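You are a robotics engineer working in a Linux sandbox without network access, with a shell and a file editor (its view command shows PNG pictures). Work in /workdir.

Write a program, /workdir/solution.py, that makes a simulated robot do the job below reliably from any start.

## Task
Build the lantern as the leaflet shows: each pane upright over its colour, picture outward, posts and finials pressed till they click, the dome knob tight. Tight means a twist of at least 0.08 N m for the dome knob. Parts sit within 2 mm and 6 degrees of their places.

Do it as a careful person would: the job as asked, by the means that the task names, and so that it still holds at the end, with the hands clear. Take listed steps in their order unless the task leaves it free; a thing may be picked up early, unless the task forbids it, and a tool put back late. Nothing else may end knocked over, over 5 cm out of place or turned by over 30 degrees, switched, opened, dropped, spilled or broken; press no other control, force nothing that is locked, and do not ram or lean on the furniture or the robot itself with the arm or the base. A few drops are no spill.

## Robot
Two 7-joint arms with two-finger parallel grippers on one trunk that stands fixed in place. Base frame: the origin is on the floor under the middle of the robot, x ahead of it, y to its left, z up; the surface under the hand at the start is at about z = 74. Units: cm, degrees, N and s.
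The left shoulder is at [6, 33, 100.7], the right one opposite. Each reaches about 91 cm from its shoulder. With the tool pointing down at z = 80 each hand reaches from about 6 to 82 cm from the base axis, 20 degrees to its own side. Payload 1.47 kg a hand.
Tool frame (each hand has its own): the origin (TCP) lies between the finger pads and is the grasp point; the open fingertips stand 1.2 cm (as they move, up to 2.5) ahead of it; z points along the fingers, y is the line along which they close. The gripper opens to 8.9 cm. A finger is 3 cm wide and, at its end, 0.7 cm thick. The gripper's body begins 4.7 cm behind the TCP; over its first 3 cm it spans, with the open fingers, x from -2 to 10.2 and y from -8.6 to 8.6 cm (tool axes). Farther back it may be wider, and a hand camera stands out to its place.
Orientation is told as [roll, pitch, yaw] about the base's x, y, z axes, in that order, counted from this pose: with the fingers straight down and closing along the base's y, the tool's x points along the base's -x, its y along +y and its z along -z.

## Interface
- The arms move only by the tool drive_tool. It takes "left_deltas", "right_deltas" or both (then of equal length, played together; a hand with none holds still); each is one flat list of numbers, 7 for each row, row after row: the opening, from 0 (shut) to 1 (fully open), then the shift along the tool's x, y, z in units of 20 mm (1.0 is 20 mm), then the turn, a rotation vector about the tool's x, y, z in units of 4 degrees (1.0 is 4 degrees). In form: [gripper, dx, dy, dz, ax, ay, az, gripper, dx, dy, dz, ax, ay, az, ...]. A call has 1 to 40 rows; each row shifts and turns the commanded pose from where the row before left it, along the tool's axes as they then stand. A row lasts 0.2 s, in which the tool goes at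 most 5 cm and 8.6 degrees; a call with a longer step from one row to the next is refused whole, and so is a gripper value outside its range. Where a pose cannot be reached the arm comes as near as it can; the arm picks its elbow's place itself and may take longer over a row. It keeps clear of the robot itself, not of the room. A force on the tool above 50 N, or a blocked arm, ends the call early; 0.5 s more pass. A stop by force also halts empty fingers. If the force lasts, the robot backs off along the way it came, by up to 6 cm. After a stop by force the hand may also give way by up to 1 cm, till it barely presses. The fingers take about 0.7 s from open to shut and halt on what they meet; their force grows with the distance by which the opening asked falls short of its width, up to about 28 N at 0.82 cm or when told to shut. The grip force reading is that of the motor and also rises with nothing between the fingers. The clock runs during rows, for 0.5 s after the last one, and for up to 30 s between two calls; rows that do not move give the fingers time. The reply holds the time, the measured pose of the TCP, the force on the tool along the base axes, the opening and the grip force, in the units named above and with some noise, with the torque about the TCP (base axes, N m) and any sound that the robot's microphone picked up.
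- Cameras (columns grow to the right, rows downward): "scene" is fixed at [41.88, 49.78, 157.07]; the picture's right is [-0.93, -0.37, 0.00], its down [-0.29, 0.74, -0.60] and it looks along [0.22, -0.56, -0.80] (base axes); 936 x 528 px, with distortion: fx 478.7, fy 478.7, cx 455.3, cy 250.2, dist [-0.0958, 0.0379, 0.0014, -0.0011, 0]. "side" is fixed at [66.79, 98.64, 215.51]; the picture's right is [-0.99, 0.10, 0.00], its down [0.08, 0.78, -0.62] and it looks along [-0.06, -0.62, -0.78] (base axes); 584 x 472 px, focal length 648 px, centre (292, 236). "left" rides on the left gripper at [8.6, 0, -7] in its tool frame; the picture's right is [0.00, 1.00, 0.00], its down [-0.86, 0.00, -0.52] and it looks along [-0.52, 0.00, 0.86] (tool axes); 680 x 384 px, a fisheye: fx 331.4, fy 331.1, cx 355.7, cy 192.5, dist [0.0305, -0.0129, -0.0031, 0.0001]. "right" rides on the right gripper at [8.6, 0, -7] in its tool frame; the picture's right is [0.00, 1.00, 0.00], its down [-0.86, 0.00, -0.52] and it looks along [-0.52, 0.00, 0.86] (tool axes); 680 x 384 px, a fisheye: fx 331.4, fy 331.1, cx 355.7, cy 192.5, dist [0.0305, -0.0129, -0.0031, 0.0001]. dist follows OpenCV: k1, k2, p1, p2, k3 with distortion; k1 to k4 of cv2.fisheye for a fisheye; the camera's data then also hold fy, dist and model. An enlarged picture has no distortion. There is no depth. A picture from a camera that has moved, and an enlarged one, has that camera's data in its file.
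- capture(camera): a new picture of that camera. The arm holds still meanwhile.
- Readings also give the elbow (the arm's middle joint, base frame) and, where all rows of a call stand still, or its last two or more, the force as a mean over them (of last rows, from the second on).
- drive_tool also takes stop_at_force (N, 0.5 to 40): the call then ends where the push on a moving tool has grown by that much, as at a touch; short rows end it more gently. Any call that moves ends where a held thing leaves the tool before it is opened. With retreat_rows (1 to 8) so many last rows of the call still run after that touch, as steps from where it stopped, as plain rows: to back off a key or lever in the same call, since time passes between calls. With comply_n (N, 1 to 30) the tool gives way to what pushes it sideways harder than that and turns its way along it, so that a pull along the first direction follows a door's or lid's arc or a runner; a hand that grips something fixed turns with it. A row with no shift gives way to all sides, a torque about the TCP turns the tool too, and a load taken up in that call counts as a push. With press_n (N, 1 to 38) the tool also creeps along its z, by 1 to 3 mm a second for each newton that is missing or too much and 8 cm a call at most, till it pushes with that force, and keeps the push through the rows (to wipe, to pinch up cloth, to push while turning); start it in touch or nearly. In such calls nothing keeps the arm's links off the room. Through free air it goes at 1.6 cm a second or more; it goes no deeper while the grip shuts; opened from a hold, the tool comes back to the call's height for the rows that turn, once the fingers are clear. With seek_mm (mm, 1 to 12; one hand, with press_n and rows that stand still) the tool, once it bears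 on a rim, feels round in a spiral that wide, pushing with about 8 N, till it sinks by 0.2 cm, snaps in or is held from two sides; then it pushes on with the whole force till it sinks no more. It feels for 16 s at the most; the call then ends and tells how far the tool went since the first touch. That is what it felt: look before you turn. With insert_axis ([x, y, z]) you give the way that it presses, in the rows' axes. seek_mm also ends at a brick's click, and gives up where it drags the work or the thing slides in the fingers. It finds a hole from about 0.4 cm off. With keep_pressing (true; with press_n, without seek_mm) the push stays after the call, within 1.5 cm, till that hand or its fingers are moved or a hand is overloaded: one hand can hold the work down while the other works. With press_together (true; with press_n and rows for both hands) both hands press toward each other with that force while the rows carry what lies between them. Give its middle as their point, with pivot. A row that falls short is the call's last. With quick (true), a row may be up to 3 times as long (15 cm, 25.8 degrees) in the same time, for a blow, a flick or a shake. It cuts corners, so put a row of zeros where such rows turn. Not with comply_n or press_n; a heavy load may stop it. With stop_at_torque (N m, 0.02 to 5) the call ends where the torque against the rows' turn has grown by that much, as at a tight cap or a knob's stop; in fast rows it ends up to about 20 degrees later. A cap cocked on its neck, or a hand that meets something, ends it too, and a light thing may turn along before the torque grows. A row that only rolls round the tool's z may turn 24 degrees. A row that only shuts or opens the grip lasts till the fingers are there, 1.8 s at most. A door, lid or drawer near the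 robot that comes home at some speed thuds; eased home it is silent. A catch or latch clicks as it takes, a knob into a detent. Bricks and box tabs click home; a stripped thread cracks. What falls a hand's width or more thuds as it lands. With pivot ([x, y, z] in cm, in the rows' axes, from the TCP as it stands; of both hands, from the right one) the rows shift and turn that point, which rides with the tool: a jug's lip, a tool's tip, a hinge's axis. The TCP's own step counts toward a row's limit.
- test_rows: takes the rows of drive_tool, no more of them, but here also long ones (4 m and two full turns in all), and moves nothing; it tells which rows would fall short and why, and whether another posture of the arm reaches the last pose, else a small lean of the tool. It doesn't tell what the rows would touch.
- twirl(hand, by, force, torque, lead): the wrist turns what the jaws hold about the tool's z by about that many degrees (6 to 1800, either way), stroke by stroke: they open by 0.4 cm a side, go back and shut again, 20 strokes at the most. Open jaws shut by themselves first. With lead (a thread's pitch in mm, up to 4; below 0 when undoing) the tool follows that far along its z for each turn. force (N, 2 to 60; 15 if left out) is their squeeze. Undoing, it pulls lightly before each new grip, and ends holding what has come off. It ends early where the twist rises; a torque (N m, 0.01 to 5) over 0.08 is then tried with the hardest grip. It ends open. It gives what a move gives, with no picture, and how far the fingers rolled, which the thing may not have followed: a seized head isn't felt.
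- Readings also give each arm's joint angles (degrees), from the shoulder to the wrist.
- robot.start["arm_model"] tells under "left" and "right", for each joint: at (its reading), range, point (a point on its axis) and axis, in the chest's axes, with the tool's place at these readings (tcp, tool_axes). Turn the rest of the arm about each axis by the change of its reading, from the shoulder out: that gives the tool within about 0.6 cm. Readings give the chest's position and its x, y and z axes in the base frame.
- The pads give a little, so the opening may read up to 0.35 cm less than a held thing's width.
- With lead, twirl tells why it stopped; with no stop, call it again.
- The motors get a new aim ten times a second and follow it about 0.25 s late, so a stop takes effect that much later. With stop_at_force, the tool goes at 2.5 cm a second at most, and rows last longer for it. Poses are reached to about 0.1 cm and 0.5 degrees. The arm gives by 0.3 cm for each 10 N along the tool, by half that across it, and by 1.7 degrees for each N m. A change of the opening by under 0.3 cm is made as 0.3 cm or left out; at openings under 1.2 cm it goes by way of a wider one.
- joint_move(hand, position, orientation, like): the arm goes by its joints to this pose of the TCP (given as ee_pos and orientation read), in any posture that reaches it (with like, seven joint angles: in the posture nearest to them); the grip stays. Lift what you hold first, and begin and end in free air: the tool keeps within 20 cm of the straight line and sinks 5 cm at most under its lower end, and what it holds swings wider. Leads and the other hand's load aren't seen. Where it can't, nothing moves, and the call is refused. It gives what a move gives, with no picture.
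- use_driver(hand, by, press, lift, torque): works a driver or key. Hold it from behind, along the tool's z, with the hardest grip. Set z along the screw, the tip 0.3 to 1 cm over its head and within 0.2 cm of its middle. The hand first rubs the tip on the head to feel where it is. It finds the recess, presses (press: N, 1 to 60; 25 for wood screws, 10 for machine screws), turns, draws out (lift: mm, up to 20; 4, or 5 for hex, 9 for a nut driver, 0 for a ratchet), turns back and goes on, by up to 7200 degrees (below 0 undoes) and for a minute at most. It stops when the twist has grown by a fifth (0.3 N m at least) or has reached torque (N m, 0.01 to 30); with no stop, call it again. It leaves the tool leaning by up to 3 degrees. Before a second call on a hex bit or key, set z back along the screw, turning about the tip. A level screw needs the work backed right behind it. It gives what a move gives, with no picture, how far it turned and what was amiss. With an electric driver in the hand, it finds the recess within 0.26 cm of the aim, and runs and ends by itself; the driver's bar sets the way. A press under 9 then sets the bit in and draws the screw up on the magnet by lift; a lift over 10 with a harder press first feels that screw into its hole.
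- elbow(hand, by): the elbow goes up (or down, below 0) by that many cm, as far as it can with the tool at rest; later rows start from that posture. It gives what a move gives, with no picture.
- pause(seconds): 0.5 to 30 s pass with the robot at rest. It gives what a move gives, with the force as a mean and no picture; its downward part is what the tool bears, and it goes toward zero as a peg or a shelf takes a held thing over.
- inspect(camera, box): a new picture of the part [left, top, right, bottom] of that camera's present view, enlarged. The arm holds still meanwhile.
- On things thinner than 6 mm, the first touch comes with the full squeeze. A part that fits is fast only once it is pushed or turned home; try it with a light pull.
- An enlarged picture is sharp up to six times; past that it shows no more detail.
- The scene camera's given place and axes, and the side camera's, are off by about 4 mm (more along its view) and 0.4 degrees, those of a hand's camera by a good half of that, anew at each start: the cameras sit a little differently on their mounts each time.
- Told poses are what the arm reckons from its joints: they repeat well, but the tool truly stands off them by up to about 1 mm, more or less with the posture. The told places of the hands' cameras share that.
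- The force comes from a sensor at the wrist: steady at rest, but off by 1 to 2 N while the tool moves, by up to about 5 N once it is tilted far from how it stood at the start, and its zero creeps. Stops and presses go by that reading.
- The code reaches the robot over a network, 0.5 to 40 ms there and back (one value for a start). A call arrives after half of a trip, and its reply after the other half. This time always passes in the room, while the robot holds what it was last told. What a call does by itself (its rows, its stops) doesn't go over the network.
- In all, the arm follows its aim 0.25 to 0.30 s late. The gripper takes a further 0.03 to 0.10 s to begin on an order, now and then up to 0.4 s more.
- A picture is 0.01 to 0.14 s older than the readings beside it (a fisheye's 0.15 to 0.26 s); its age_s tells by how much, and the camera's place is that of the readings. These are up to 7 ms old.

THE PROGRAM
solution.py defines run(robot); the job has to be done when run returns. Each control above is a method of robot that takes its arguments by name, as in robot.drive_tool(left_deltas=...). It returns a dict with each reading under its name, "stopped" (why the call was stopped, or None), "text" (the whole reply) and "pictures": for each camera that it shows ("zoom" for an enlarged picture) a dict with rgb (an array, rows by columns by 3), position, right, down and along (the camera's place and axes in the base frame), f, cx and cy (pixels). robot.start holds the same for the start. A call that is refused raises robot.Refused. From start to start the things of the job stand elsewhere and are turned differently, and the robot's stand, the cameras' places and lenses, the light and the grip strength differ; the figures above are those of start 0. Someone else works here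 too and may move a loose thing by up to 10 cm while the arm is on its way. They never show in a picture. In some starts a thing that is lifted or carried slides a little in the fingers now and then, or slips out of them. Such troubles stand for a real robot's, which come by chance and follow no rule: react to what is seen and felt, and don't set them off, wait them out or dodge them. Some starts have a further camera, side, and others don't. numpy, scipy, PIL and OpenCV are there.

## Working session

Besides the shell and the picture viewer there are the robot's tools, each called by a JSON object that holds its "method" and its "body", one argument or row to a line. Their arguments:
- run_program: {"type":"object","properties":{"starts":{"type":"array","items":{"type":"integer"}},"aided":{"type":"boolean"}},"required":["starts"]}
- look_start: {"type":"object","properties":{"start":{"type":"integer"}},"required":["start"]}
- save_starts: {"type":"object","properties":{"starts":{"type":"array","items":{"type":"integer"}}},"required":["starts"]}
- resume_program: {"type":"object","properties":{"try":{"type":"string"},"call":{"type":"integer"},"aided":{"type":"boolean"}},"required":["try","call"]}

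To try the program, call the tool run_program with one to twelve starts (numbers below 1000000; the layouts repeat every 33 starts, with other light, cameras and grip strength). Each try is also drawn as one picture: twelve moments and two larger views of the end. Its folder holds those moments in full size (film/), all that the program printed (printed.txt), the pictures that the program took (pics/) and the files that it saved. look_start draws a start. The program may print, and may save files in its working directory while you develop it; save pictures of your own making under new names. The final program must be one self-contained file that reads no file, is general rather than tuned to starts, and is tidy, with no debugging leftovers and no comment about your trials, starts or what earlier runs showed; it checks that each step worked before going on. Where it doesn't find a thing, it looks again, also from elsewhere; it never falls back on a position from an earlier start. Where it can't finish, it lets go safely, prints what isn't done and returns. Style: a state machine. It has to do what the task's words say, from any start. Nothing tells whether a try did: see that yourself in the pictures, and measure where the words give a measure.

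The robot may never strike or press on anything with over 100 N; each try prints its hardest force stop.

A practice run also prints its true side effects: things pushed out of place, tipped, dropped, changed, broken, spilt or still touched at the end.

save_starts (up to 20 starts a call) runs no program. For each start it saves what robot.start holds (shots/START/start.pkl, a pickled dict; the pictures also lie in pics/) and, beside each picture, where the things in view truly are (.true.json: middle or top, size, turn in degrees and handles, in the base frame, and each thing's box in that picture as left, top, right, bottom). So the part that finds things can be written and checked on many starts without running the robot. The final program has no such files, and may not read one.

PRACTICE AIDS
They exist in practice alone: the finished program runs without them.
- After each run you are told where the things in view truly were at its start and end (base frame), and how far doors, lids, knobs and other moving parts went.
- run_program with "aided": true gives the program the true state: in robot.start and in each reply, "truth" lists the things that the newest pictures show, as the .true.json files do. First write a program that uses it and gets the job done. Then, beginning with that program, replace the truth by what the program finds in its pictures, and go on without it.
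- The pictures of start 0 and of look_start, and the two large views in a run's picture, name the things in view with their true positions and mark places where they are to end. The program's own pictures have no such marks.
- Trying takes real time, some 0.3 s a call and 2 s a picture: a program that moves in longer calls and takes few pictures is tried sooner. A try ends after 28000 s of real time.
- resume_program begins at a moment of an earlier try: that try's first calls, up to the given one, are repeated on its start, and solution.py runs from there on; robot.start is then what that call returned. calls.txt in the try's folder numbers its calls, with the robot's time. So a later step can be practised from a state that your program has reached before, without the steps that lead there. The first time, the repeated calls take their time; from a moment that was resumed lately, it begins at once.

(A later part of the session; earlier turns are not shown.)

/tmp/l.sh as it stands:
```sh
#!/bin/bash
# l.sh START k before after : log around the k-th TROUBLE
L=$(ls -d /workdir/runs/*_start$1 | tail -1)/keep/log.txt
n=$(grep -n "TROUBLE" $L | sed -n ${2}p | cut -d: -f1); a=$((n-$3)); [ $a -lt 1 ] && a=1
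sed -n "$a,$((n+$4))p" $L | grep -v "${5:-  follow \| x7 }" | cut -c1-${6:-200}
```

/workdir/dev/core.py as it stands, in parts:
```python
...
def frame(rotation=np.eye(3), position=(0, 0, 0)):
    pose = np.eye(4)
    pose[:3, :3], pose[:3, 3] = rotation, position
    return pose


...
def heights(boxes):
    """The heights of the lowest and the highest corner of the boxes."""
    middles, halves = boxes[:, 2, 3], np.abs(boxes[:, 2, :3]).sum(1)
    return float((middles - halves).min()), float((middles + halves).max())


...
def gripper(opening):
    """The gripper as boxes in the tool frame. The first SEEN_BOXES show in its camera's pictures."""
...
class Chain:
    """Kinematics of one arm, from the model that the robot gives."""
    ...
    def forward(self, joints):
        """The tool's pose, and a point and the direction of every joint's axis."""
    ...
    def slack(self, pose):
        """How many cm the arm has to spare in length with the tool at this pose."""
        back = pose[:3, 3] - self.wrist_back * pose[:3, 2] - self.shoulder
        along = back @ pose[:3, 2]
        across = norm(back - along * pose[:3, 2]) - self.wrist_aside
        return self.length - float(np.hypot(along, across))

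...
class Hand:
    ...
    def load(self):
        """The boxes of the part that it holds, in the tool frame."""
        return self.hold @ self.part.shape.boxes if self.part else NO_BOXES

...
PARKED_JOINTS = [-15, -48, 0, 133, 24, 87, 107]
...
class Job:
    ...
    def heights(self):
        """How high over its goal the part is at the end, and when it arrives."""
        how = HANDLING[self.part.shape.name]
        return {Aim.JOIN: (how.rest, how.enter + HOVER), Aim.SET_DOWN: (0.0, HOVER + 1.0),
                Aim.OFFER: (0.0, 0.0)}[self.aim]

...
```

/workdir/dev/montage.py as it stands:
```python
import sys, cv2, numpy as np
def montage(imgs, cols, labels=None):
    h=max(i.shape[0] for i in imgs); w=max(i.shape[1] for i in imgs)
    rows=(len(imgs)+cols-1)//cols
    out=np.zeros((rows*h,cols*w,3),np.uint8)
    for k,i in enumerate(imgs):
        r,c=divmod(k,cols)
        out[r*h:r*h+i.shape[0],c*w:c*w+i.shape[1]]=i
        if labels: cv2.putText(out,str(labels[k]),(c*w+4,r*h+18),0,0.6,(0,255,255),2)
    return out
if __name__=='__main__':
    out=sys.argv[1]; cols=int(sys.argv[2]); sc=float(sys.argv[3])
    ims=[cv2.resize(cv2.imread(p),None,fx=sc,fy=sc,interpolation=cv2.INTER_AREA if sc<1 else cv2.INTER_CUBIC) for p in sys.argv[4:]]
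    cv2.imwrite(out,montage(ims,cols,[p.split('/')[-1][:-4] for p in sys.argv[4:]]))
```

```bash
cd /workdir && grep -c . runs/027_start408/keep/log.txt; /tmp/l.sh 408 1 45 30 'NONE' 260
```

```text
287
 239  295.4    test: right hand would fall short: row 2, 3, 4, 5, 6, 7, 8, 9, 10, 11, 12, 13, 14, 15, 16, 17, 18, 19, 20, 21, 22, 23, 24 (row 2: the arm would meet the robot's body; short by 6.0 cm and 0.0 degrees; another posture of the arm reaches t
 240  295.4    test: right hand would fall short: row 2, 3, 4, 5, 6, 7, 8, 9, 10, 11, 12, 13, 14, 15, 16, 17, 18, 19, 20, 21, 22, 23, 24 (row 2: the arm would meet the robot's body; short by 6.0 cm and 0.0 degrees; another posture of the arm reaches t
 241  295.4    test: right hand would fall short: row 2, 3, 4, 5, 6, 7, 8, 9, 10, 11, 12, 13, 14, 15, 16, 17, 18, 19, 20, 21, 22, 23, 24, 25, 26, 27, 28 (row 2: the arm would meet the robot's body; short by 6.3 cm and 0.0 degrees; another posture of t
 242  295.4    test: right hand would fall short: row 2, 3, 4, 5, 6, 7, 8, 9, 10, 11, 12, 13, 14, 15, 16, 17, 18, 19, 20, 21, 22, 23, 24, 25, 26, 27, 28 (row 2: the arm would meet the robot's body; short by 6.3 cm and 0.0 degrees; another posture of t
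 243  295.4    test: right hand would fall short: row 2, 3, 4, 5, 6, 7, 8, 9, 10, 11, 12, 13, 14, 15, 16, 17, 18, 19, 20, 21, 22, 23, 24, 25, 26, 27, 28 (row 2: the arm would meet the robot's body; short by 6.3 cm and 0.0 degrees; another posture of t
 244  295.4    test: right hand would fall short: row 1, 2, 3, 4, 5, 6, 7, 8, 9 (row 1: the arm would meet the robot's body; short by 2.4 cm and 0.0 degrees; another posture of the arm reaches the last pose)
 245  295.4    test: right hand would fall short: row 1, 2, 3, 4, 5, 6, 7, 8, 9 (row 1: the arm would meet the robot's body; short by 2.4 cm and 0.0 degrees; another posture of the arm reaches the last pose)
 246  295.4    test: right hand would fall short: row 1, 2, 3, 4, 5, 6, 7, 8, 9 (row 1: the arm would meet the robot's body; short by 2.4 cm and 0.0 degrees; another posture of the arm reaches the last pose)
 247  295.4    test: right hand would fall short: row 1, 2, 3, 4, 5, 6, 7, 8, 9, 10, 11, 12, 13, 14, 15, 16, 17, 18, 19, 20, 21, 22, 23, 24 (row 1: the arm would meet the robot's body; short by 3.1 cm and 0.0 degrees; another posture of the arm reache
 248  295.4    test: right hand would fall short: row 1, 2, 3, 4, 5, 6, 7, 8, 9, 10, 11, 12, 13, 14, 15, 16, 17, 18, 19, 20, 21, 22, 23, 24 (row 1: the arm would meet the robot's body; short by 3.1 cm and 0.0 degrees; another posture of the arm reache
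 249  295.4    test: right hand would fall short: row 1, 2, 3, 4, 5, 6, 7, 8, 9, 10, 11, 12, 13, 14, 15, 16, 17, 18, 19, 20, 21, 22, 23, 24 (row 1: the arm would meet the robot's body; short by 3.1 cm and 0.0 degrees; another posture of the arm reache
 250  295.4    test: right hand would fall short: row 1, 2, 3, 4, 5, 6, 7, 8, 9 (row 1: the arm would meet the robot's body; short by 2.4 cm and 0.0 degrees; another posture of the arm reaches the last pose)
 251  295.4    test: right hand would fall short: row 1, 2, 3, 4, 5, 6, 7, 8, 9 (row 1: the arm would meet the robot's body; short by 2.4 cm and 0.0 degrees; another posture of the arm reaches the last pose)
 252  295.4    test: right hand would fall short: row 1, 2, 3, 4, 5, 6, 7, 8, 9 (row 1: the arm would meet the robot's body; short by 2.4 cm and 0.0 degrees; another posture of the arm reaches the last pose)
 253  295.4    test: right hand would fall short: row 1, 2, 3, 4, 5, 6, 7, 8, 9, 10, 11, 12, 13, 14, 15, 16, 17, 18, 19, 20, 21, 22, 23, 24, 25, 26, 27 (row 1: the arm would meet the robot's body; short by 3.1 cm and 0.0 degrees; another posture of th
 254  295.4    test: right hand would fall short: row 1, 2, 3, 4, 5, 6, 7, 8, 9, 10, 11, 12, 13, 14, 15, 16, 17, 18, 19, 20, 21, 22, 23, 24, 25, 26, 27 (row 1: the arm would meet the robot's body; short by 3.1 cm and 0.0 degrees; another posture of th
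 255  295.4    test: right hand would fall short: row 1, 2, 3, 4, 5, 6, 7, 8, 9, 10, 11, 12, 13, 14, 15, 16, 17, 18, 19, 20, 21, 22, 23, 24, 25, 26, 27 (row 1: the arm would meet the robot's body; short by 3.1 cm and 0.0 degrees; another posture of th
 256  295.4    test: right hand would fall short: row 1, 2, 3, 4, 5, 6, 7, 8, 9 (row 1: the arm would meet the robot's body; short by 2.4 cm and 0.0 degrees; another posture of the arm reaches the last pose)
 257  295.4    test: right hand would fall short: row 1, 2, 3, 4, 5, 6, 7, 8, 9 (row 1: the arm would meet the robot's body; short by 2.4 cm and 0.0 degrees; another posture of the arm reaches the last pose)
 258  295.4    test: right hand would fall short: row 1, 2, 3, 4, 5, 6, 7, 8, 9 (row 1: the arm would meet the robot's body; short by 2.4 cm and 0.0 degrees; another posture of the arm reaches the last pose)
 259  295.4    test: right hand would fall short: row 1, 2, 3, 4, 5, 6, 7, 8, 9, 10, 11, 12, 13, 14, 15, 16, 17, 18, 19, 20, 21, 22, 23, 24 (row 1: the arm would meet the robot's body; short by 3.1 cm and 0.0 degrees; another posture of the arm reache
 260  295.4    test: right hand would fall short: row 1, 2, 3, 4, 5, 6, 7, 8, 9, 10, 11, 12, 13, 14, 15, 16, 17, 18, 19, 20, 21, 22, 23, 24 (row 1: the arm would meet the robot's body; short by 3.1 cm and 0.0 degrees; another posture of the arm reache
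 261  295.4    test: right hand would fall short: row 1, 2, 3, 4, 5, 6, 7, 8, 9, 10, 11, 12, 13, 14, 15, 16, 17, 18, 19, 20, 21, 22, 23, 24 (row 1: the arm would meet the robot's body; short by 3.1 cm and 0.0 degrees; another posture of the arm reache
 262  295.4    test: right hand would fall short: row 1, 2, 3, 4, 5, 6, 7, 8, 9 (row 1: the arm would meet the robot's body; short by 2.4 cm and 0.0 degrees; another posture of the arm reaches the last pose)
 263  295.4    test: right hand would fall short: row 1, 2, 3, 4, 5, 6, 7, 8, 9 (row 1: the arm would meet the robot's body; short by 2.4 cm and 0.0 degrees; another posture of the arm reaches the last pose)
 264  295.4    test: right hand would fall short: row 1, 2, 3, 4, 5, 6, 7, 8, 9 (row 1: the arm would meet the robot's body; short by 2.4 cm and 0.0 degrees; another posture of the arm reaches the last pose)
 265  295.4    test: right hand would fall short: row 1, 2, 3, 4, 5, 6, 7, 8, 9, 10, 11, 12, 13, 14, 15, 16, 17, 18, 19, 20, 21, 22, 23, 24, 25, 26, 27 (row 1: the arm would meet the robot's body; short by 3.1 cm and 0.0 degrees; another posture of th
 266  295.4    test: right hand would fall short: row 1, 2, 3, 4, 5, 6, 7, 8, 9, 10, 11, 12, 13, 14, 15, 16, 17, 18, 19, 20, 21, 22, 23, 24, 25, 26, 27 (row 1: the arm would meet the robot's body; short by 3.1 cm and 0.0 degrees; another posture of th
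 267  295.4    test: right hand would fall short: row 1, 2, 3, 4, 5, 6, 7, 8, 9, 10, 11, 12, 13, 14, 15, 16, 17, 18, 19, 20, 21, 22, 23, 24, 25, 26, 27 (row 1: the arm would meet the robot's body; short by 3.1 cm and 0.0 degrees; another posture of th
 268  295.4    test: right hand would fall short: row 2, 3, 4, 5, 6, 7, 8, 9, 10, 11, 12, 13, 14, 15 (row 2: the arm would meet the robot's body; short by 2.4 cm and 0.0 degrees; another posture of the arm reaches the last pose)
 269  295.4    test: right hand would fall short: row 2, 3, 4, 5, 6, 7, 8, 9, 10, 11, 12, 13, 14, 15 (row 2: the arm would meet the robot's body; short by 2.4 cm and 0.0 degrees; another posture of the arm reaches the last pose)
 270  295.4    test: right hand would fall short: row 2, 3, 4, 5, 6, 7, 8, 9, 10, 11, 12, 13, 14, 15 (row 2: the arm would meet the robot's body; short by 2.4 cm and 0.0 degrees; another posture of the arm reaches the last pose)
 271  295.4    test: right hand would fall short: row 2, 3, 4, 5, 6, 7, 8, 9, 10, 11, 12, 13, 14, 15, 16, 17, 18 (row 2: the arm would meet the robot's body; short by 6.3 cm and 0.0 degrees; another posture of the arm reaches the last pose)
 272  295.4    test: right hand would fall short: row 2, 3, 4, 5, 6, 7, 8, 9, 10, 11, 12, 13, 14, 15, 16, 17, 18, 19 (row 2: the arm would meet the robot's body; short by 6.3 cm and 0.0 degrees; another posture of the arm reaches the last pose)
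 273  295.4    test: right hand would fall short: row 2, 3, 4, 5, 6, 7, 8, 9, 10, 11, 12, 13, 14, 15, 16, 17, 18, 19, 20 (row 2: the arm would meet the robot's body; short by 6.3 cm and 0.0 degrees; another posture of the arm reaches the last pose)
 274  295.4    test: right hand would fall short: row 2, 3, 4, 5, 6, 7, 8, 9, 10, 11, 12, 13, 14, 15 (row 2: the arm would meet the robot's body; short by 2.4 cm and 0.0 degrees; another posture of the arm reaches the last pose)
 275  295.4    test: right hand would fall short: row 2, 3, 4, 5, 6, 7, 8, 9, 10, 11, 12, 13, 14, 15 (row 2: the arm would meet the robot's body; short by 2.4 cm and 0.0 degrees; another posture of the arm reaches the last pose)
 276  295.4    test: right hand would fall short: row 2, 3, 4, 5, 6, 7, 8, 9, 10, 11, 12, 13, 14, 15 (row 2: the arm would meet the robot's body; short by 2.4 cm and 0.0 degrees; another posture of the arm reaches the last pose)
 277  295.4    test: right hand would fall short: row 2, 3, 4, 5, 6, 7, 8, 9, 10, 11, 12, 13, 14, 15, 16, 17, 18, 19, 20, 21, 22, 23, 24 (row 2: the arm would meet the robot's body; short by 6.3 cm and 0.0 degrees; another posture of the arm reaches t
 278  295.4    test: right hand would fall short: row 2, 3, 4, 5, 6, 7, 8, 9, 10, 11, 12, 13, 14, 15, 16, 17, 18, 19, 20, 21, 22, 23, 24 (row 2: the arm would meet the robot's body; short by 6.3 cm and 0.0 degrees; another posture of the arm reaches t
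 279  295.4    test: right hand would fall short: row 2, 3, 4, 5, 6, 7, 8, 9, 10, 11, 12, 13, 14, 15, 16, 17, 18, 19, 20, 21, 22, 23, 24 (row 2: the arm would meet the robot's body; short by 6.3 cm and 0.0 degrees; another posture of the arm reaches t
 280  295.4    test: right hand would fall short: row 2, 3, 5, 6, 7, 8, 9, 10, 11, 12, 13, 14, 15, 16, 17, 18, 19, 20, 21, 22, 23, 24, 25, 26, 27 (row 2: the arm would meet the robot's body; short by 2.4 cm and 0.0 degrees; another posture of the arm 
 281  295.4    test: right hand would fall short: row 2, 3, 4, 6, 7, 8, 9, 10, 11, 12, 13, 14, 15, 16, 17, 18, 19, 20, 21, 22, 23, 24, 25, 26, 27, 28, 31 (row 2: the arm would meet the robot's body; short by 3.1 cm and 0.0 degrees; another posture of 
 282  295.4    test: right hand would fall short: row 1, 2, 3, 4, 5, 6, 8, 9, 10, 11, 12, 13, 14, 15, 16, 17, 18, 19, 20, 21, 22, 23, 24, 25, 26, 27, 28, 29, 30, 33, 34, 35 (row 1: the arm would meet the robot's body; short by 0.4 cm and 0.0 degrees; 
 282  295.4    fly right False 1s [ 38.9 -30.  113.3] lean 26 cam -123 [-35.  78.  40. 166. -21. -95. -63.] slack 26.1
 283  305.7 !! TROUBLE the right hand finds no way aside
 283  305.7 RECOVER [450s]
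 286  307.7    test: right hand would fall short: row 1, 2, 4, 5, 6, 7, 8, 9, 10, 11, 12, 13, 14, 15, 16, 17, 18, 19, 20, 21, 22, 23, 24, 25, 26 (row 1: the arm would meet the robot's body; short by 3.0 cm and 0.0 degrees; another posture of the arm r
 287  307.7    test: right hand would fall short: row 1, 2, 3, 5, 6, 7, 8, 9, 10, 11, 12, 13, 14, 15, 16, 17, 18, 19, 20, 21, 22, 23, 24, 25, 26, 27, 30 (row 1: the arm would meet the robot's body; short by 3.1 cm and 0.0 degrees; another posture of t
 288  307.7    test: right hand would fall short: row 1, 2, 3, 4, 5, 7, 8, 9, 10, 11, 12, 13, 14, 15, 16, 17, 18, 19, 20, 21, 22, 23, 24, 25, 26, 27, 28, 29, 32, 33, 34 (row 1: the arm would meet the robot's body; short by 3.4 cm and 0.0 degrees; anot
 288  307.7    fly right False 1s [ 38.9 -30.  113.3] lean 26 cam -123 [-39.  69.  51. 172. -12. -93. -61.] slack 26.1
 289  308.7 !! TROUBLE the right hand finds no way aside
 289  308.7 RECOVER [453s]
 292  310.7    test: right hand would fall short: row 1, 2, 4, 5, 6, 7, 8, 9, 10, 11, 12, 13, 14, 15, 16, 17, 18, 19, 20, 21, 22, 23, 24, 25, 26 (row 1: the arm would meet the robot's body; short by 3.0 cm and 0.0 degrees; another posture of the arm r
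 293  310.7    test: right hand would fall short: row 1, 2, 3, 5, 6, 7, 8, 9, 10, 11, 12, 13, 14, 15, 16, 17, 18, 19, 20, 21, 22, 23, 24, 25, 26, 27, 30 (row 1: the arm would meet the robot's body; short by 3.1 cm and 0.0 degrees; another posture of t
 294  310.7    test: right hand would fall short: row 1, 2, 3, 4, 5, 7, 8, 9, 10, 11, 12, 13, 14, 15, 16, 17, 18, 19, 20, 21, 22, 23, 24, 25, 26, 27, 28, 29, 32, 33, 34 (row 1: the arm would meet the robot's body; short by 3.4 cm and 0.0 degrees; anot
 294  310.7    fly right False 1s [ 38.9 -30.  113.3] lean 26 cam -123 [-39.  69.  51. 172. -12. -93. -61.] slack 26.1
 295  311.6 !! TROUBLE the right hand finds no way aside
 295  311.6 RECOVER [456s]
 298  313.6    test: right hand would fall short: row 1, 2, 4, 5, 6, 7, 8, 9, 10, 11, 12, 13, 14, 15, 16, 17, 18, 19, 20, 21, 22, 23, 24, 25, 26 (row 1: the arm would meet the robot's body; short by 3.0 cm and 0.0 degrees; another posture of the arm r
 299  313.6    test: right hand would fall short: row 1, 2, 3, 5, 6, 7, 8, 9, 10, 11, 12, 13, 14, 15, 16, 17, 18, 19, 20, 21, 22, 23, 24, 25, 26, 27, 30 (row 1: the arm would meet the robot's body; short by 3.1 cm and 0.0 degrees; another posture of t
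 300  313.6    test: right hand would fall short: row 1, 2, 3, 4, 5, 7, 8, 9, 10, 11, 12, 13, 14, 15, 16, 17, 18, 19, 20, 21, 22, 23, 24, 25, 26, 27, 28, 29, 32, 33, 34 (row 1: the arm would meet the robot's body; short by 3.4 cm and 0.0 degrees; anot
 300  313.6    fly right False 1s [ 38.9 -30.  113.3] lean 26 cam -123 [-39.  69.  51. 172. -12. -93. -61.] slack 26.1
 301  314.6 !! TROUBLE the right hand finds no way aside
 301  314.6 RECOVER [458s]
 304  316.6    test: right hand would fall short: row 1, 2, 4, 5, 6, 7, 8, 9, 10, 11, 12, 13, 14, 15, 16, 17, 18, 19, 20, 21, 22, 23, 24, 25, 26 (row 1: the arm would meet the robot's body; short by 3.0 cm and 0.0 degrees; another posture of the arm r
 305  316.6    test: right hand would fall short: row 1, 2, 3, 5, 6, 7, 8, 9, 10, 11, 12, 13, 14, 15, 16, 17, 18, 19, 20, 21, 22, 23, 24, 25, 26, 27, 30 (row 1: the arm would meet the robot's body; short by 3.1 cm and 0.0 degrees; another posture of t
 306  316.6    test: right hand would fall short: row 1, 2, 3, 4, 5, 7, 8, 9, 10, 11, 12, 13, 14, 15, 16, 17, 18, 19, 20, 21, 22, 23, 24, 25, 26, 27, 28, 29, 32, 33, 34 (row 1: the arm would meet the robot's body; short by 3.4 cm and 0.0 degrees; anot
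 306  316.6    fly right False 1s [ 38.9 -30.  113.3] lean 26 cam -123 [-39.  69.  51. 172. -12. -93. -61.] slack 26.1
 307  317.5 !! TROUBLE the right hand finds no way aside
 307  317.5 RECOVER [461s]
```

```bash
cd /workdir && grep -n "follow left\|fly left\|TROUBLE\|DROP\|SWING" runs/027_start400/keep/log.txt | cut -c1-200 | awk 'NR>0' | head -120
```

```text
3:   5   11.0    follow left 45 rows top 113 [ 33.9  30.9 113.3] [-22. -47.   2. 133.  27.  88. 104.]
4:   5   11.0    fly left True 7s [ 33.9  30.9 113.3] lean 26 cam 123 [-22. -47.   2. 133.  27.  88. 104.] slack 28.2
16:  20   52.1    follow left 45 rows top 113 [ 33.5   0.  110.2] [  56.  -14.   -2.  110.   -7.   78. -125.]
17:  20   52.1    fly left True 10s [ 33.5   0.  110.2] lean 8 cam 180 [  56.  -14.   -2.  110.   -7.   78. -125.] slack 17.9
19:  23   55.5    follow left 10 rows top 110 [ 29.5  16.  102.2] [  53.  -44.  -10.  145.  -13.   73. -131.]
20:  23   55.5    fly left True 3s [ 29.5  16.  102.2] lean 8 cam 180 [  53.  -44.  -10.  145.  -13.   73. -131.] slack 33.6
22:  26   58.6    follow left 9 rows top 110 [ 33.5  30.  110.2] [  48.  -52.  -23.  133.  -22.   89. -149.]
23:  26   58.6    fly left True 2s [ 33.5  30.  110.2] lean 8 cam 180 [  48.  -52.  -23.  133.  -22.   89. -149.] slack 28.0
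25:  29   65.8    follow left 29 rows top 110 [ 49.2  22.  107.2] [ -1. -32.  16. 142.  -1.  33.  17.]
26:  29   65.8    fly left True 5s [ 49.2  22.  107.2] lean 36 cam -0 [ -1. -32.  16. 142.  -1.  33.  17.] slack 31.8
28:  32   71.1    follow left 12 rows top 107 [50.5 -3.7 92.4] [ -5.  19.  54. 116. -57.  44.  84.]
29:  32   71.1    fly left True 4s [50.5 -3.7 92.4] lean 30 cam -0 [ -5.  19.  54. 116. -57.  44.  84.] slack 21.9
31:  35   75.9    follow left 17 rows top 92 [49.7 -9.1 91.3] [ -3.  40.  64.  97. -54.  64. -12.]
32:  35   75.9    fly left True 4s [49.7 -9.1 91.3] lean 15 cam -90 [ -3.  40.  64.  97. -54.  64. -12.] slack 14.4
34:  38   80.7    follow left 17 rows top 92 [48.4 -3.7 91.8] [ -16.   52.   81.   96.  -52.   79. -108.]
35:  38   80.7    fly left True 4s [48.4 -3.7 91.8] lean 0 cam 180 [ -16.   52.   81.   96.  -52.   79. -108.] slack 13.9
37:  42   90.8    follow left 41 rows top 92 [49.7  1.7 91.3] [ -2.  12.  42. 119. -26.  44. 147.]
38:  42   90.8    fly left True 8s [49.7  1.7 91.3] lean 15 cam 90 [ -2.  12.  42. 119. -26.  44. 147.] slack 21.7
41:  45   96.0    follow left 14 rows top 113 [ 33.9  26.9 113.3] [ -8. -49.   0. 135.  24.  83. 114.]
42:  45   96.0    fly left True 3s [ 33.9  26.9 113.3] lean 26 cam 123 [ -8. -49.   0. 135.  24.  83. 114.] slack 28.9
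74:  73  166.4 DROP tea light row 2/9 [ 7.  -2.5  7.4]
75:  74  167.9 !! TROUBLE the tea light slipped out of the fingers
91:  96  220.2    follow left 45 rows top 113 [ 32.7  -2.  111.9] [  66.  -10.   -9.  104.   -8.   82. -121.]
92:  96  220.2    fly left True 7s [ 32.7  -2.  111.9] lean 8 cam 180 [  66.  -10.   -9.  104.   -8.   82. -121.] slack 15.7
94:  99  223.4    follow left 9 rows top 112 [ 28.7  14.  103.9] [  63.  -43.  -13.  142.  -16.   76. -124.]
95:  99  223.4    fly left True 2s [ 28.7  14.  103.9] lean 8 cam 180 [  63.  -43.  -13.  142.  -16.   76. -124.] slack 31.7
97: 102  226.6    follow left 9 rows top 112 [ 32.7  28.  111.9] [  57.  -53.  -23.  130.  -24.   94. -142.]
98: 102  226.6    fly left True 2s [ 32.7  28.  111.9] lean 8 cam 180 [  57.  -53.  -23.  130.  -24.   94. -142.] slack 26.6
100: 105  233.7    follow left 29 rows top 112 [ 48.4  20.  109. ] [  7. -32.  12. 140.  -8.  38.  24.]
101: 105  233.7    fly left True 4s [ 48.4  20.  109. ] lean 36 cam -0 [  7. -32.  12. 140.  -8.  38.  24.] slack 30.5
127: 108  241.9    follow left 14 rows top 109 [62.3 -7.5 89.8] [ 20.  40.  27.  81. -38.  52.  60.]
128: 108  241.9    fly left True 4s [62.3 -7.5 89.8] lean 20 cam -0 [ 20.  40.  27.  81. -38.  52.  60.] slack 8.6
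130: 111  246.9    follow left 18 rows top 90 [63.3  0.7 87.2] [  6.  38.  25.  86.   4.  50. 111.]
131: 111  246.9    fly left True 2s [63.3  0.7 87.2] lean 20 cam 90 [  6.  38.  25.  86.   4.  50. 111.] slack 9.7
135: 114  251.7    follow left 16 rows top 113 [ 33.9  26.9 113.3] [-16. -49.   5. 134.  28.  86. 111.]
136: 114  251.7    fly left True 2s [ 33.9  26.9 113.3] lean 26 cam 123 [-16. -49.   5. 134.  28.  86. 111.] slack 28.9
179: 161  322.9    follow left 22 rows top 114 [ 33.  -15.4  82.6] [ 21.  36.  46. 104. -33.  56.  82.]
184: 168  334.8    follow left 12 rows top 82 [40.   1.4 81.8] [-10.  21.  54. 128. -25.  42.  60.]
185: 168  334.8    fly left True 3s [40.   1.4 81.8] lean 0 cam -0 [-10.  21.  54. 128. -25.  42.  60.] slack 25.6
190: 184  356.4    follow left 8 rows top 89 [44.3 -6.6 89.4] [  2.  29.  52. 103. -26.  61.  64.]
191: 184  356.4    fly left True 2s [44.3 -6.6 89.4] lean 0 cam -0 [  2.  29.  52. 103. -26.  61.  64.] slack 15.5
193: 187  361.2    follow left 17 rows top 89 [ 40.4 -10.5  89.4] [ -3.  41.  68. 101. -41.  68. -12.]
194: 187  361.2    fly left True 2s [ 40.4 -10.5  89.4] lean 0 cam -90 [ -3.  41.  68. 101. -41.  68. -12.] slack 15.2
199: 190  367.6    follow left 24 rows top 90 [40.9 -6.2 83.4] [  9.  27.  43. 113. -26.  50. 115.]
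204: 198  382.9    follow left 23 rows top 82 [ 40.1 -12.7  81.8] [ 39.  46.  -2. 130. -39. -67.   4.]
205: 198  382.9    fly left True 6s [ 40.1 -12.7  81.8] lean 69 cam -76 [ 39.  46.  -2. 130. -39. -67.   4.] slack 30.5
210: 220  415.6    follow left 30 rows top 113 [ 33.9  27.  113.3] [  30.  -22.  -26.  110. -169.  -75.  -53.]
211: 220  415.6    fly left True 4s [ 33.9  27.  113.3] lean 26 cam 123 [  30.  -22.  -26.  110. -169.  -75.  -53.] slack 28.9
431: 527  871.7 !! TROUBLE the pane is not where it was
447: 544  908.7    follow left 12 rows top 113 [ 31.9   4.5 112.1] [ -73.  -22.  100.   81. -162.  -88.   30.]
448: 544  908.7    fly left True 4s [ 31.9   4.5 112.1] lean 8 cam 180 [ -73.  -22.  100.   81. -162.  -88.   30.] slack 19.5
450: 547  911.9    follow left 9 rows top 112 [ 27.9  20.5 104.1] [ -28.  -31.   39.  125. -161.  -73.    4.]
451: 547  911.9    fly left True 2s [ 27.9  20.5 104.1] lean 8 cam 180 [ -28.  -31.   39.  125. -161.  -73.    4.] slack 34.1
453: 550  915.1    follow left 9 rows top 112 [ 31.9  34.5 112.1] [ -33.  -20.   20.  109. -172.  -82.  -15.]
454: 550  915.1    fly left True 3s [ 31.9  34.5 112.1] lean 8 cam 180 [ -33.  -20.   20.  109. -172.  -82.  -15.] slack 27.0
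456: 553  922.2    follow left 29 rows top 112 [ 47.6  26.5 109.2] [ -26.  -15.   32.  110. -176.  -47. -175.]
457: 553  922.2    fly left True 6s [ 47.6  26.5 109.2] lean 36 cam -0 [ -26.  -15.   32.  110. -176.  -47. -175.] slack 32.5
478: 554  922.2    fly left False 0s [62.8 12.3 93.7] lean 0 cam -0 [ -26.  -15.   32.  110. -176.  -47. -175.] slack 9.1
479: 554  922.2    fly left False 0s [62.3 14.2 93.7] lean 0 cam 30 [ -26.  -15.   32.  110. -176.  -47. -175.] slack 10.2
480: 554  922.2    fly left False 0s [62.3 10.4 93.7] lean 0 cam -30 [ -26.  -15.   32.  110. -176.  -47. -175.] slack 8.9
481: 554  922.2    fly left False 0s [60.9 15.6 93.7] lean 0 cam 60 [ -26.  -15.   32.  110. -176.  -47. -175.] slack 11.9
482: 554  922.2    fly left False 0s [58.9 16.2 93.7] lean 0 cam 90 [ -26.  -15.   32.  110. -176.  -47. -175.] slack 13.7
483: 554  922.2    fly left False 0s [60.9  9.  93.7] lean 0 cam -60 [ -26.  -15.   32.  110. -176.  -47. -175.] slack 9.7
484: 556  930.9    follow left 10 rows top 109 [58.  12.3 94.2] [-127.  -40.  131.   76. -152.  -57. -175.]
485: 556  930.9    fly left True 6s [58.  12.3 94.2] lean 20 cam -0 [-127.  -40.  131.   76. -152.  -57. -175.] slack 21.5
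487: 559  938.9    follow left 33 rows top 94 [55.6 10.4 93.7] [-140.  -66.  114.   39. -124.  -96.   35.]
488: 559  938.9    fly left True 5s [55.6 10.4 93.7] lean 0 cam -150 [-140.  -66.  114.   39. -124.  -96.   35.] slack 14.7
499: 562  948.2    follow left 17 rows top 113 [ 33.9  27.  113.3] [-135.   26.  147.  110. -175.  -74.  -46.]
500: 562  948.2    fly left True 6s [ 33.9  27.  113.3] lean 26 cam 123 [-135.   26.  147.  110. -175.  -74.  -46.] slack 28.9
574: 659 1109.7 !! TROUBLE the pane is not where it was
593: 677 1139.1    fly left False 0s [ 33.4  -1.6 111.9] lean 8 cam 180 [-135.   26.  146.  110. -175.  -74.  -46.] slack 15.7
597: 680 1139.1    fly left False 0s [ 29.4  14.4 103.9] lean 8 cam 180 [-135.   26.  146.  110. -175.  -74.  -46.] slack 31.5
601: 683 1139.1    fly left False 0s [ 33.4  28.4 111.9] lean 8 cam 180 [-135.   26.  146.  110. -175.  -74.  -46.] slack 26.3
605: 686 1139.1    fly left False 0s [ 49.2  20.4 109. ] lean 36 cam -0 [-135.   26.  146.  110. -175.  -74.  -46.] slack 30.2
606: 686 1139.1 !! TROUBLE a hand cannot get to where it sees the table
608: 689 1146.9    SWING right [-17. -44.  -5. 131.  22.  88. 102.] [ 33.9 -34.8 113.3]
609: 689 1146.9 !! TROUBLE joint_move was refused: it found no way there; nothing moved
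611: 692 1150.2    SWING right [-17. -44.  -5. 131.  22.  88. 102.] [ 33.9 -34.8 113.3]
612: 692 1150.2 !! TROUBLE joint_move was refused: it found no way there; nothing moved
614: 695 1152.8    SWING right [-17. -44.  -5. 131.  22.  88. 102.] [ 33.9 -34.8 113.3]
615: 695 1152.8 !! TROUBLE joint_move was refused: it found no way there; nothing moved
```

```bash
cd /workdir && ls shots | head -3; cat > /tmp/ch.py <<'E'
import sys; sys.path.insert(0,'/workdir/dev')
from off import *
S=pickle.load(open(sorted(glob.glob('/workdir/shots/*/start.pkl'))[0],'rb'))
chest=frame(np.array(S["chest axes"]).T,S["chest position"])
CH={n:Chain(S['arm_model'][n],chest) for n in('left','right')}
if __name__=='__main__':
  for n,c in CH.items():
    print(n,c.range.tolist(),c.length,c.wrist_back,c.wrist_aside); p,pts,d=c.forward(np.zeros(7)); print(pts.round(1).tolist(),d.round(2).tolist(),p.round(1))
  for n,q in (('left',[-135,26,146,110,-175,-74,-46]),('left',[30,-22,-26,110,-169,-75,-53]),('left',[39,46,-2,130,-39,-67,4]),('right',[-35,78,40,166,-21,-95,-63])):
    c=CH[n]; print(n,q)
    for s in np.linspace(0,1,7):
        j=np.array(q)*(1-s)+s*np.array(PARKED_JOINTS); p,pts,_=c.forward(j); print('  ',p[:3,3].round(0),'dir',p[:3,2].round(1),'low %.0f'%heights(p@gripper(8.9))[0],'wrist',pts[5].round(0),'elbow',pts[3].round(0),'slack %.0f'%c.slack(p))
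E
python3 /tmp/ch.py; grep -n "follow right\|plan \|PICK\|SET_DOWN\|DROP" runs/027_start408/keep/log.txt | tail -12 | cut -c1-170
```

```text
0
1
10
left [[-175.0, 175.0], [-116.0, 118.0], [-175.0, 175.0], [-3.0, 181.0], [-175.0, 175.0], [-95.0, 178.0], [-175.0, 175.0]] 64.88906147572112 24.672147013433147 7.601689303797644
[[6.0, 33.0, 100.7], [6.0, 33.0, 100.7], [6.0, 33.0, 130.0], [11.3, 33.0, 130.0], [3.5, 33.0, 164.3], [3.5, 33.0, 164.3], [-4.1, 33.0, 174.0]] [[0.0, 0.0, -1.0], [-0.0, 1.0, 0.0], [0.0, -0.0, -1.0], [-0.0, 1.0, -0.0], [0.0, -0.0, -1.0], [-0.0, 1.0, -0.0], [0.0, -0.0, -1.0]] [[ -1.    0.   -0.   -4.1]
 [ -0.   -1.    0.   33. ]
 [ -0.    0.    1.  188.9]
 [  0.    0.    0.    1. ]]
right [[-175.0, 175.0], [-116.0, 118.0], [-175.0, 175.0], [-3.0, 181.0], [-175.0, 175.0], [-95.0, 178.0], [-175.0, 175.0]] 64.87525387549282 24.679938023630356 7.6064760447953725
[[6.0, -33.0, 100.7], [6.0, -33.0, 100.7], [6.0, -33.0, 130.0], [11.3, -33.0, 130.0], [3.5, -33.0, 164.3], [3.5, -33.0, 164.3], [-4.1, -33.0, 174.0]] [[0.0, 0.0, 1.0], [-0.0, 1.0, 0.0], [0.0, -0.0, 1.0], [-0.0, 1.0, 0.0], [0.0, -0.0, 1.0], [-0.0, 1.0, 0.0], [0.0, -0.0, 1.0]] [[ -1.    0.    0.   -4.1]
 [ -0.   -1.   -0.  -33. ]
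 [  0.   -0.    1.  188.9]
 [  0.    0.    0.    1. ]]
left [-135, 26, 146, 110, -175, -74, -46]
   [ 34.  27. 113.] dir [ 0.2 -0.4 -0.9] low 111 wrist [ 35.  35. 138.] elbow [  2.  41. 129.] slack 29
   [ 46.  15. 110.] dir [ 0.4 -0.7 -0.6] low 105 wrist [ 43.  34. 128.] elbow [  8.  39. 130.] slack 33
   [ 60.  16. 108.] dir [ 0.8 -0.4 -0.5] low 101 wrist [ 45.  32. 121.] elbow [ 11.  33. 130.] slack 30
   [ 67.  29. 109.] dir [ 0.9  0.2 -0.5] low 103 wrist [ 44.  31. 121.] elbow [ 10.  28. 130.] slack 26
   [ 59.  42. 114.] dir [ 0.6  0.6 -0.5] low 111 wrist [ 39.  30. 125.] elbow [  4.  24. 129.] slack 25
   [ 45.  43. 113.] dir [ 0.3  0.4 -0.8] low 110 wrist [ 30.  32. 131.] elbow [ -4.  24. 127.] slack 26
   [ 34.  30. 114.] dir [ 0.2 -0.4 -0.9] low 112 wrist [ 21.  37. 135.] elbow [-12.  28. 124.] slack 28
left [30, -22, -26, 110, -169, -75, -53]
   [ 34.  27. 113.] dir [ 0.2 -0.4 -0.9] low 111 wrist [ 36.  36. 137.] elbow [  1.  38. 130.] slack 29
   [ 43.  19. 123.] dir [ 0.6 -0.6 -0.4] low 117 wrist [ 33.  38. 137.] elbow [ -1.  38. 129.] slack 33
   [ 51.  23. 136.] dir [ 0.9 -0.4 -0. ] low 127 wrist [ 30.  39. 137.] elbow [ -4.  37. 128.] slack 30
   [ 53.  36. 140.] dir [1.  0.2 0. ] low 133 wrist [ 27.  39. 137.] elbow [ -6.  36. 128.] slack 26
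   [ 49.  46. 132.] dir [ 0.8  0.4 -0.4] low 129 wrist [ 25.  39. 137.] elbow [ -9.  34. 127.] slack 25
   [ 42.  43. 120.] dir [ 0.5  0.2 -0.8] low 116 wrist [ 23.  38. 136.] elbow [-10.  31. 126.] slack 26
   [ 34.  30. 114.] dir [ 0.2 -0.4 -0.9] low 112 wrist [ 21.  37. 135.] elbow [-12.  28. 124.] slack 28
left [39, 46, -2, 130, -39, -67, 4]
   [ 40. -13.  82.] dir [ 0.2 -0.9 -0.4] low 80 wrist [34. 12. 84.] elbow [ 25.  18. 117.] slack 31
   [54. -5. 87.] dir [ 0.6 -0.6 -0.5] low 84 wrist [39. 15. 94.] elbow [ 23.  23. 123.] slack 28
   [62.  8. 93.] dir [ 0.7 -0.3 -0.7] low 90 wrist [ 42.  20. 104.] elbow [ 18.  29. 128.] slack 27
   [ 62.  22. 100.] dir [ 0.6 -0.1 -0.8] low 96 wrist [ 41.  26. 114.] elbow [ 11.  32. 130.] slack 27
   [ 55.  31. 105.] dir [ 0.5 -0.1 -0.9] low 101 wrist [ 37.  32. 123.] elbow [  3.  33. 130.] slack 27
   [ 45.  33. 109.] dir [ 0.3 -0.2 -0.9] low 106 wrist [ 30.  36. 130.] elbow [ -5.  32. 128.] slack 27
   [ 34.  30. 114.] dir [ 0.2 -0.4 -0.9] low 112 wrist [ 21.  37. 135.] elbow [-12.  28. 124.] slack 28
right [-35, 78, 40, 166, -21, -95, -63]
   [ 39. -17.  79.] dir [ 0.8  0.5 -0.4] low 76 wrist [ 15. -23.  85.] elbow [ 32. -47. 103.] slack 47
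   [ 43. -19.  72.] dir [ 0.6  0.5 -0.6] low 69 wrist [ 22. -27.  84.] elbow [ 30. -45. 113.] slack 41
   [ 48. -27.  70.] dir [ 0.5  0.2 -0.8] low 67 wrist [ 30. -32.  88.] elbow [ 26. -41. 122.] slack 38
   [ 51. -36.  77.] dir [ 0.4  0.  -0.9] low 74 wrist [ 35. -36.  97.] elbow [ 18. -37. 128.] slack 35
   [ 50. -39.  88.] dir [ 0.3  0.  -1. ] low 86 wrist [ 37. -37. 110.] elbow [  8. -33. 130.] slack 33
   [ 45. -37. 102.] dir [ 0.3  0.1 -1. ] low 99 wrist [ 32. -37. 124.] elbow [ -2. -30. 129.] slack 30
   [ 34. -30. 114.] dir [ 0.2  0.4 -0.9] low 112 wrist [ 21. -37. 135.] elbow [-12. -28. 124.] slack 28
105: 108  206.1    plan moving finial True 3s
106: 108  206.1 PICK [266s] finial right SET_DOWN [ 48.8 -13.5  75.6] cost 6.4 lean 103 w 2.1596598839415684
107: 110  217.8    follow right 37 rows top 90 [ 61.7 -11.1  83.4] [ -14.   33.   42.  108.  -46.   40. -118.]
111: 115  225.9 SET_DOWN [278s]
112: 117  229.8    follow right 12 rows top 82 [ 49.3 -13.7  82.1] [ -4.  18.  34. 124. -34.  48. -59.]
118: 132  251.2    follow right 8 rows top 90 [ 53.4 -12.4  89.8] [-14.  17.  40. 112. -13.  56. -87.]
121: 135  255.9    follow right 16 rows top 90 [ 58.7 -13.8  89.8] [ -1.  23.  24. 101. -10.  59.  -3.]
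125: 137  255.9    plan standing_up dome knob True 1s
126: 137  255.9 PICK [311s] dome knob right SET_DOWN [ 43.2 -14.3  75.1] cost 0.7 lean 90 w 2.8
127: 138  263.6    follow right 17 rows top 90 [ 55.1 -15.2  83.4] [-13.  24.  35. 114. -20.  47. -80.]
131: 143  271.7 SET_DOWN [320s]
132: 145  276.9    follow right 19 rows top 82 [ 42.7 -14.5  81.7] [-24.  60.  42. 164. -10. -91. -44.]
```

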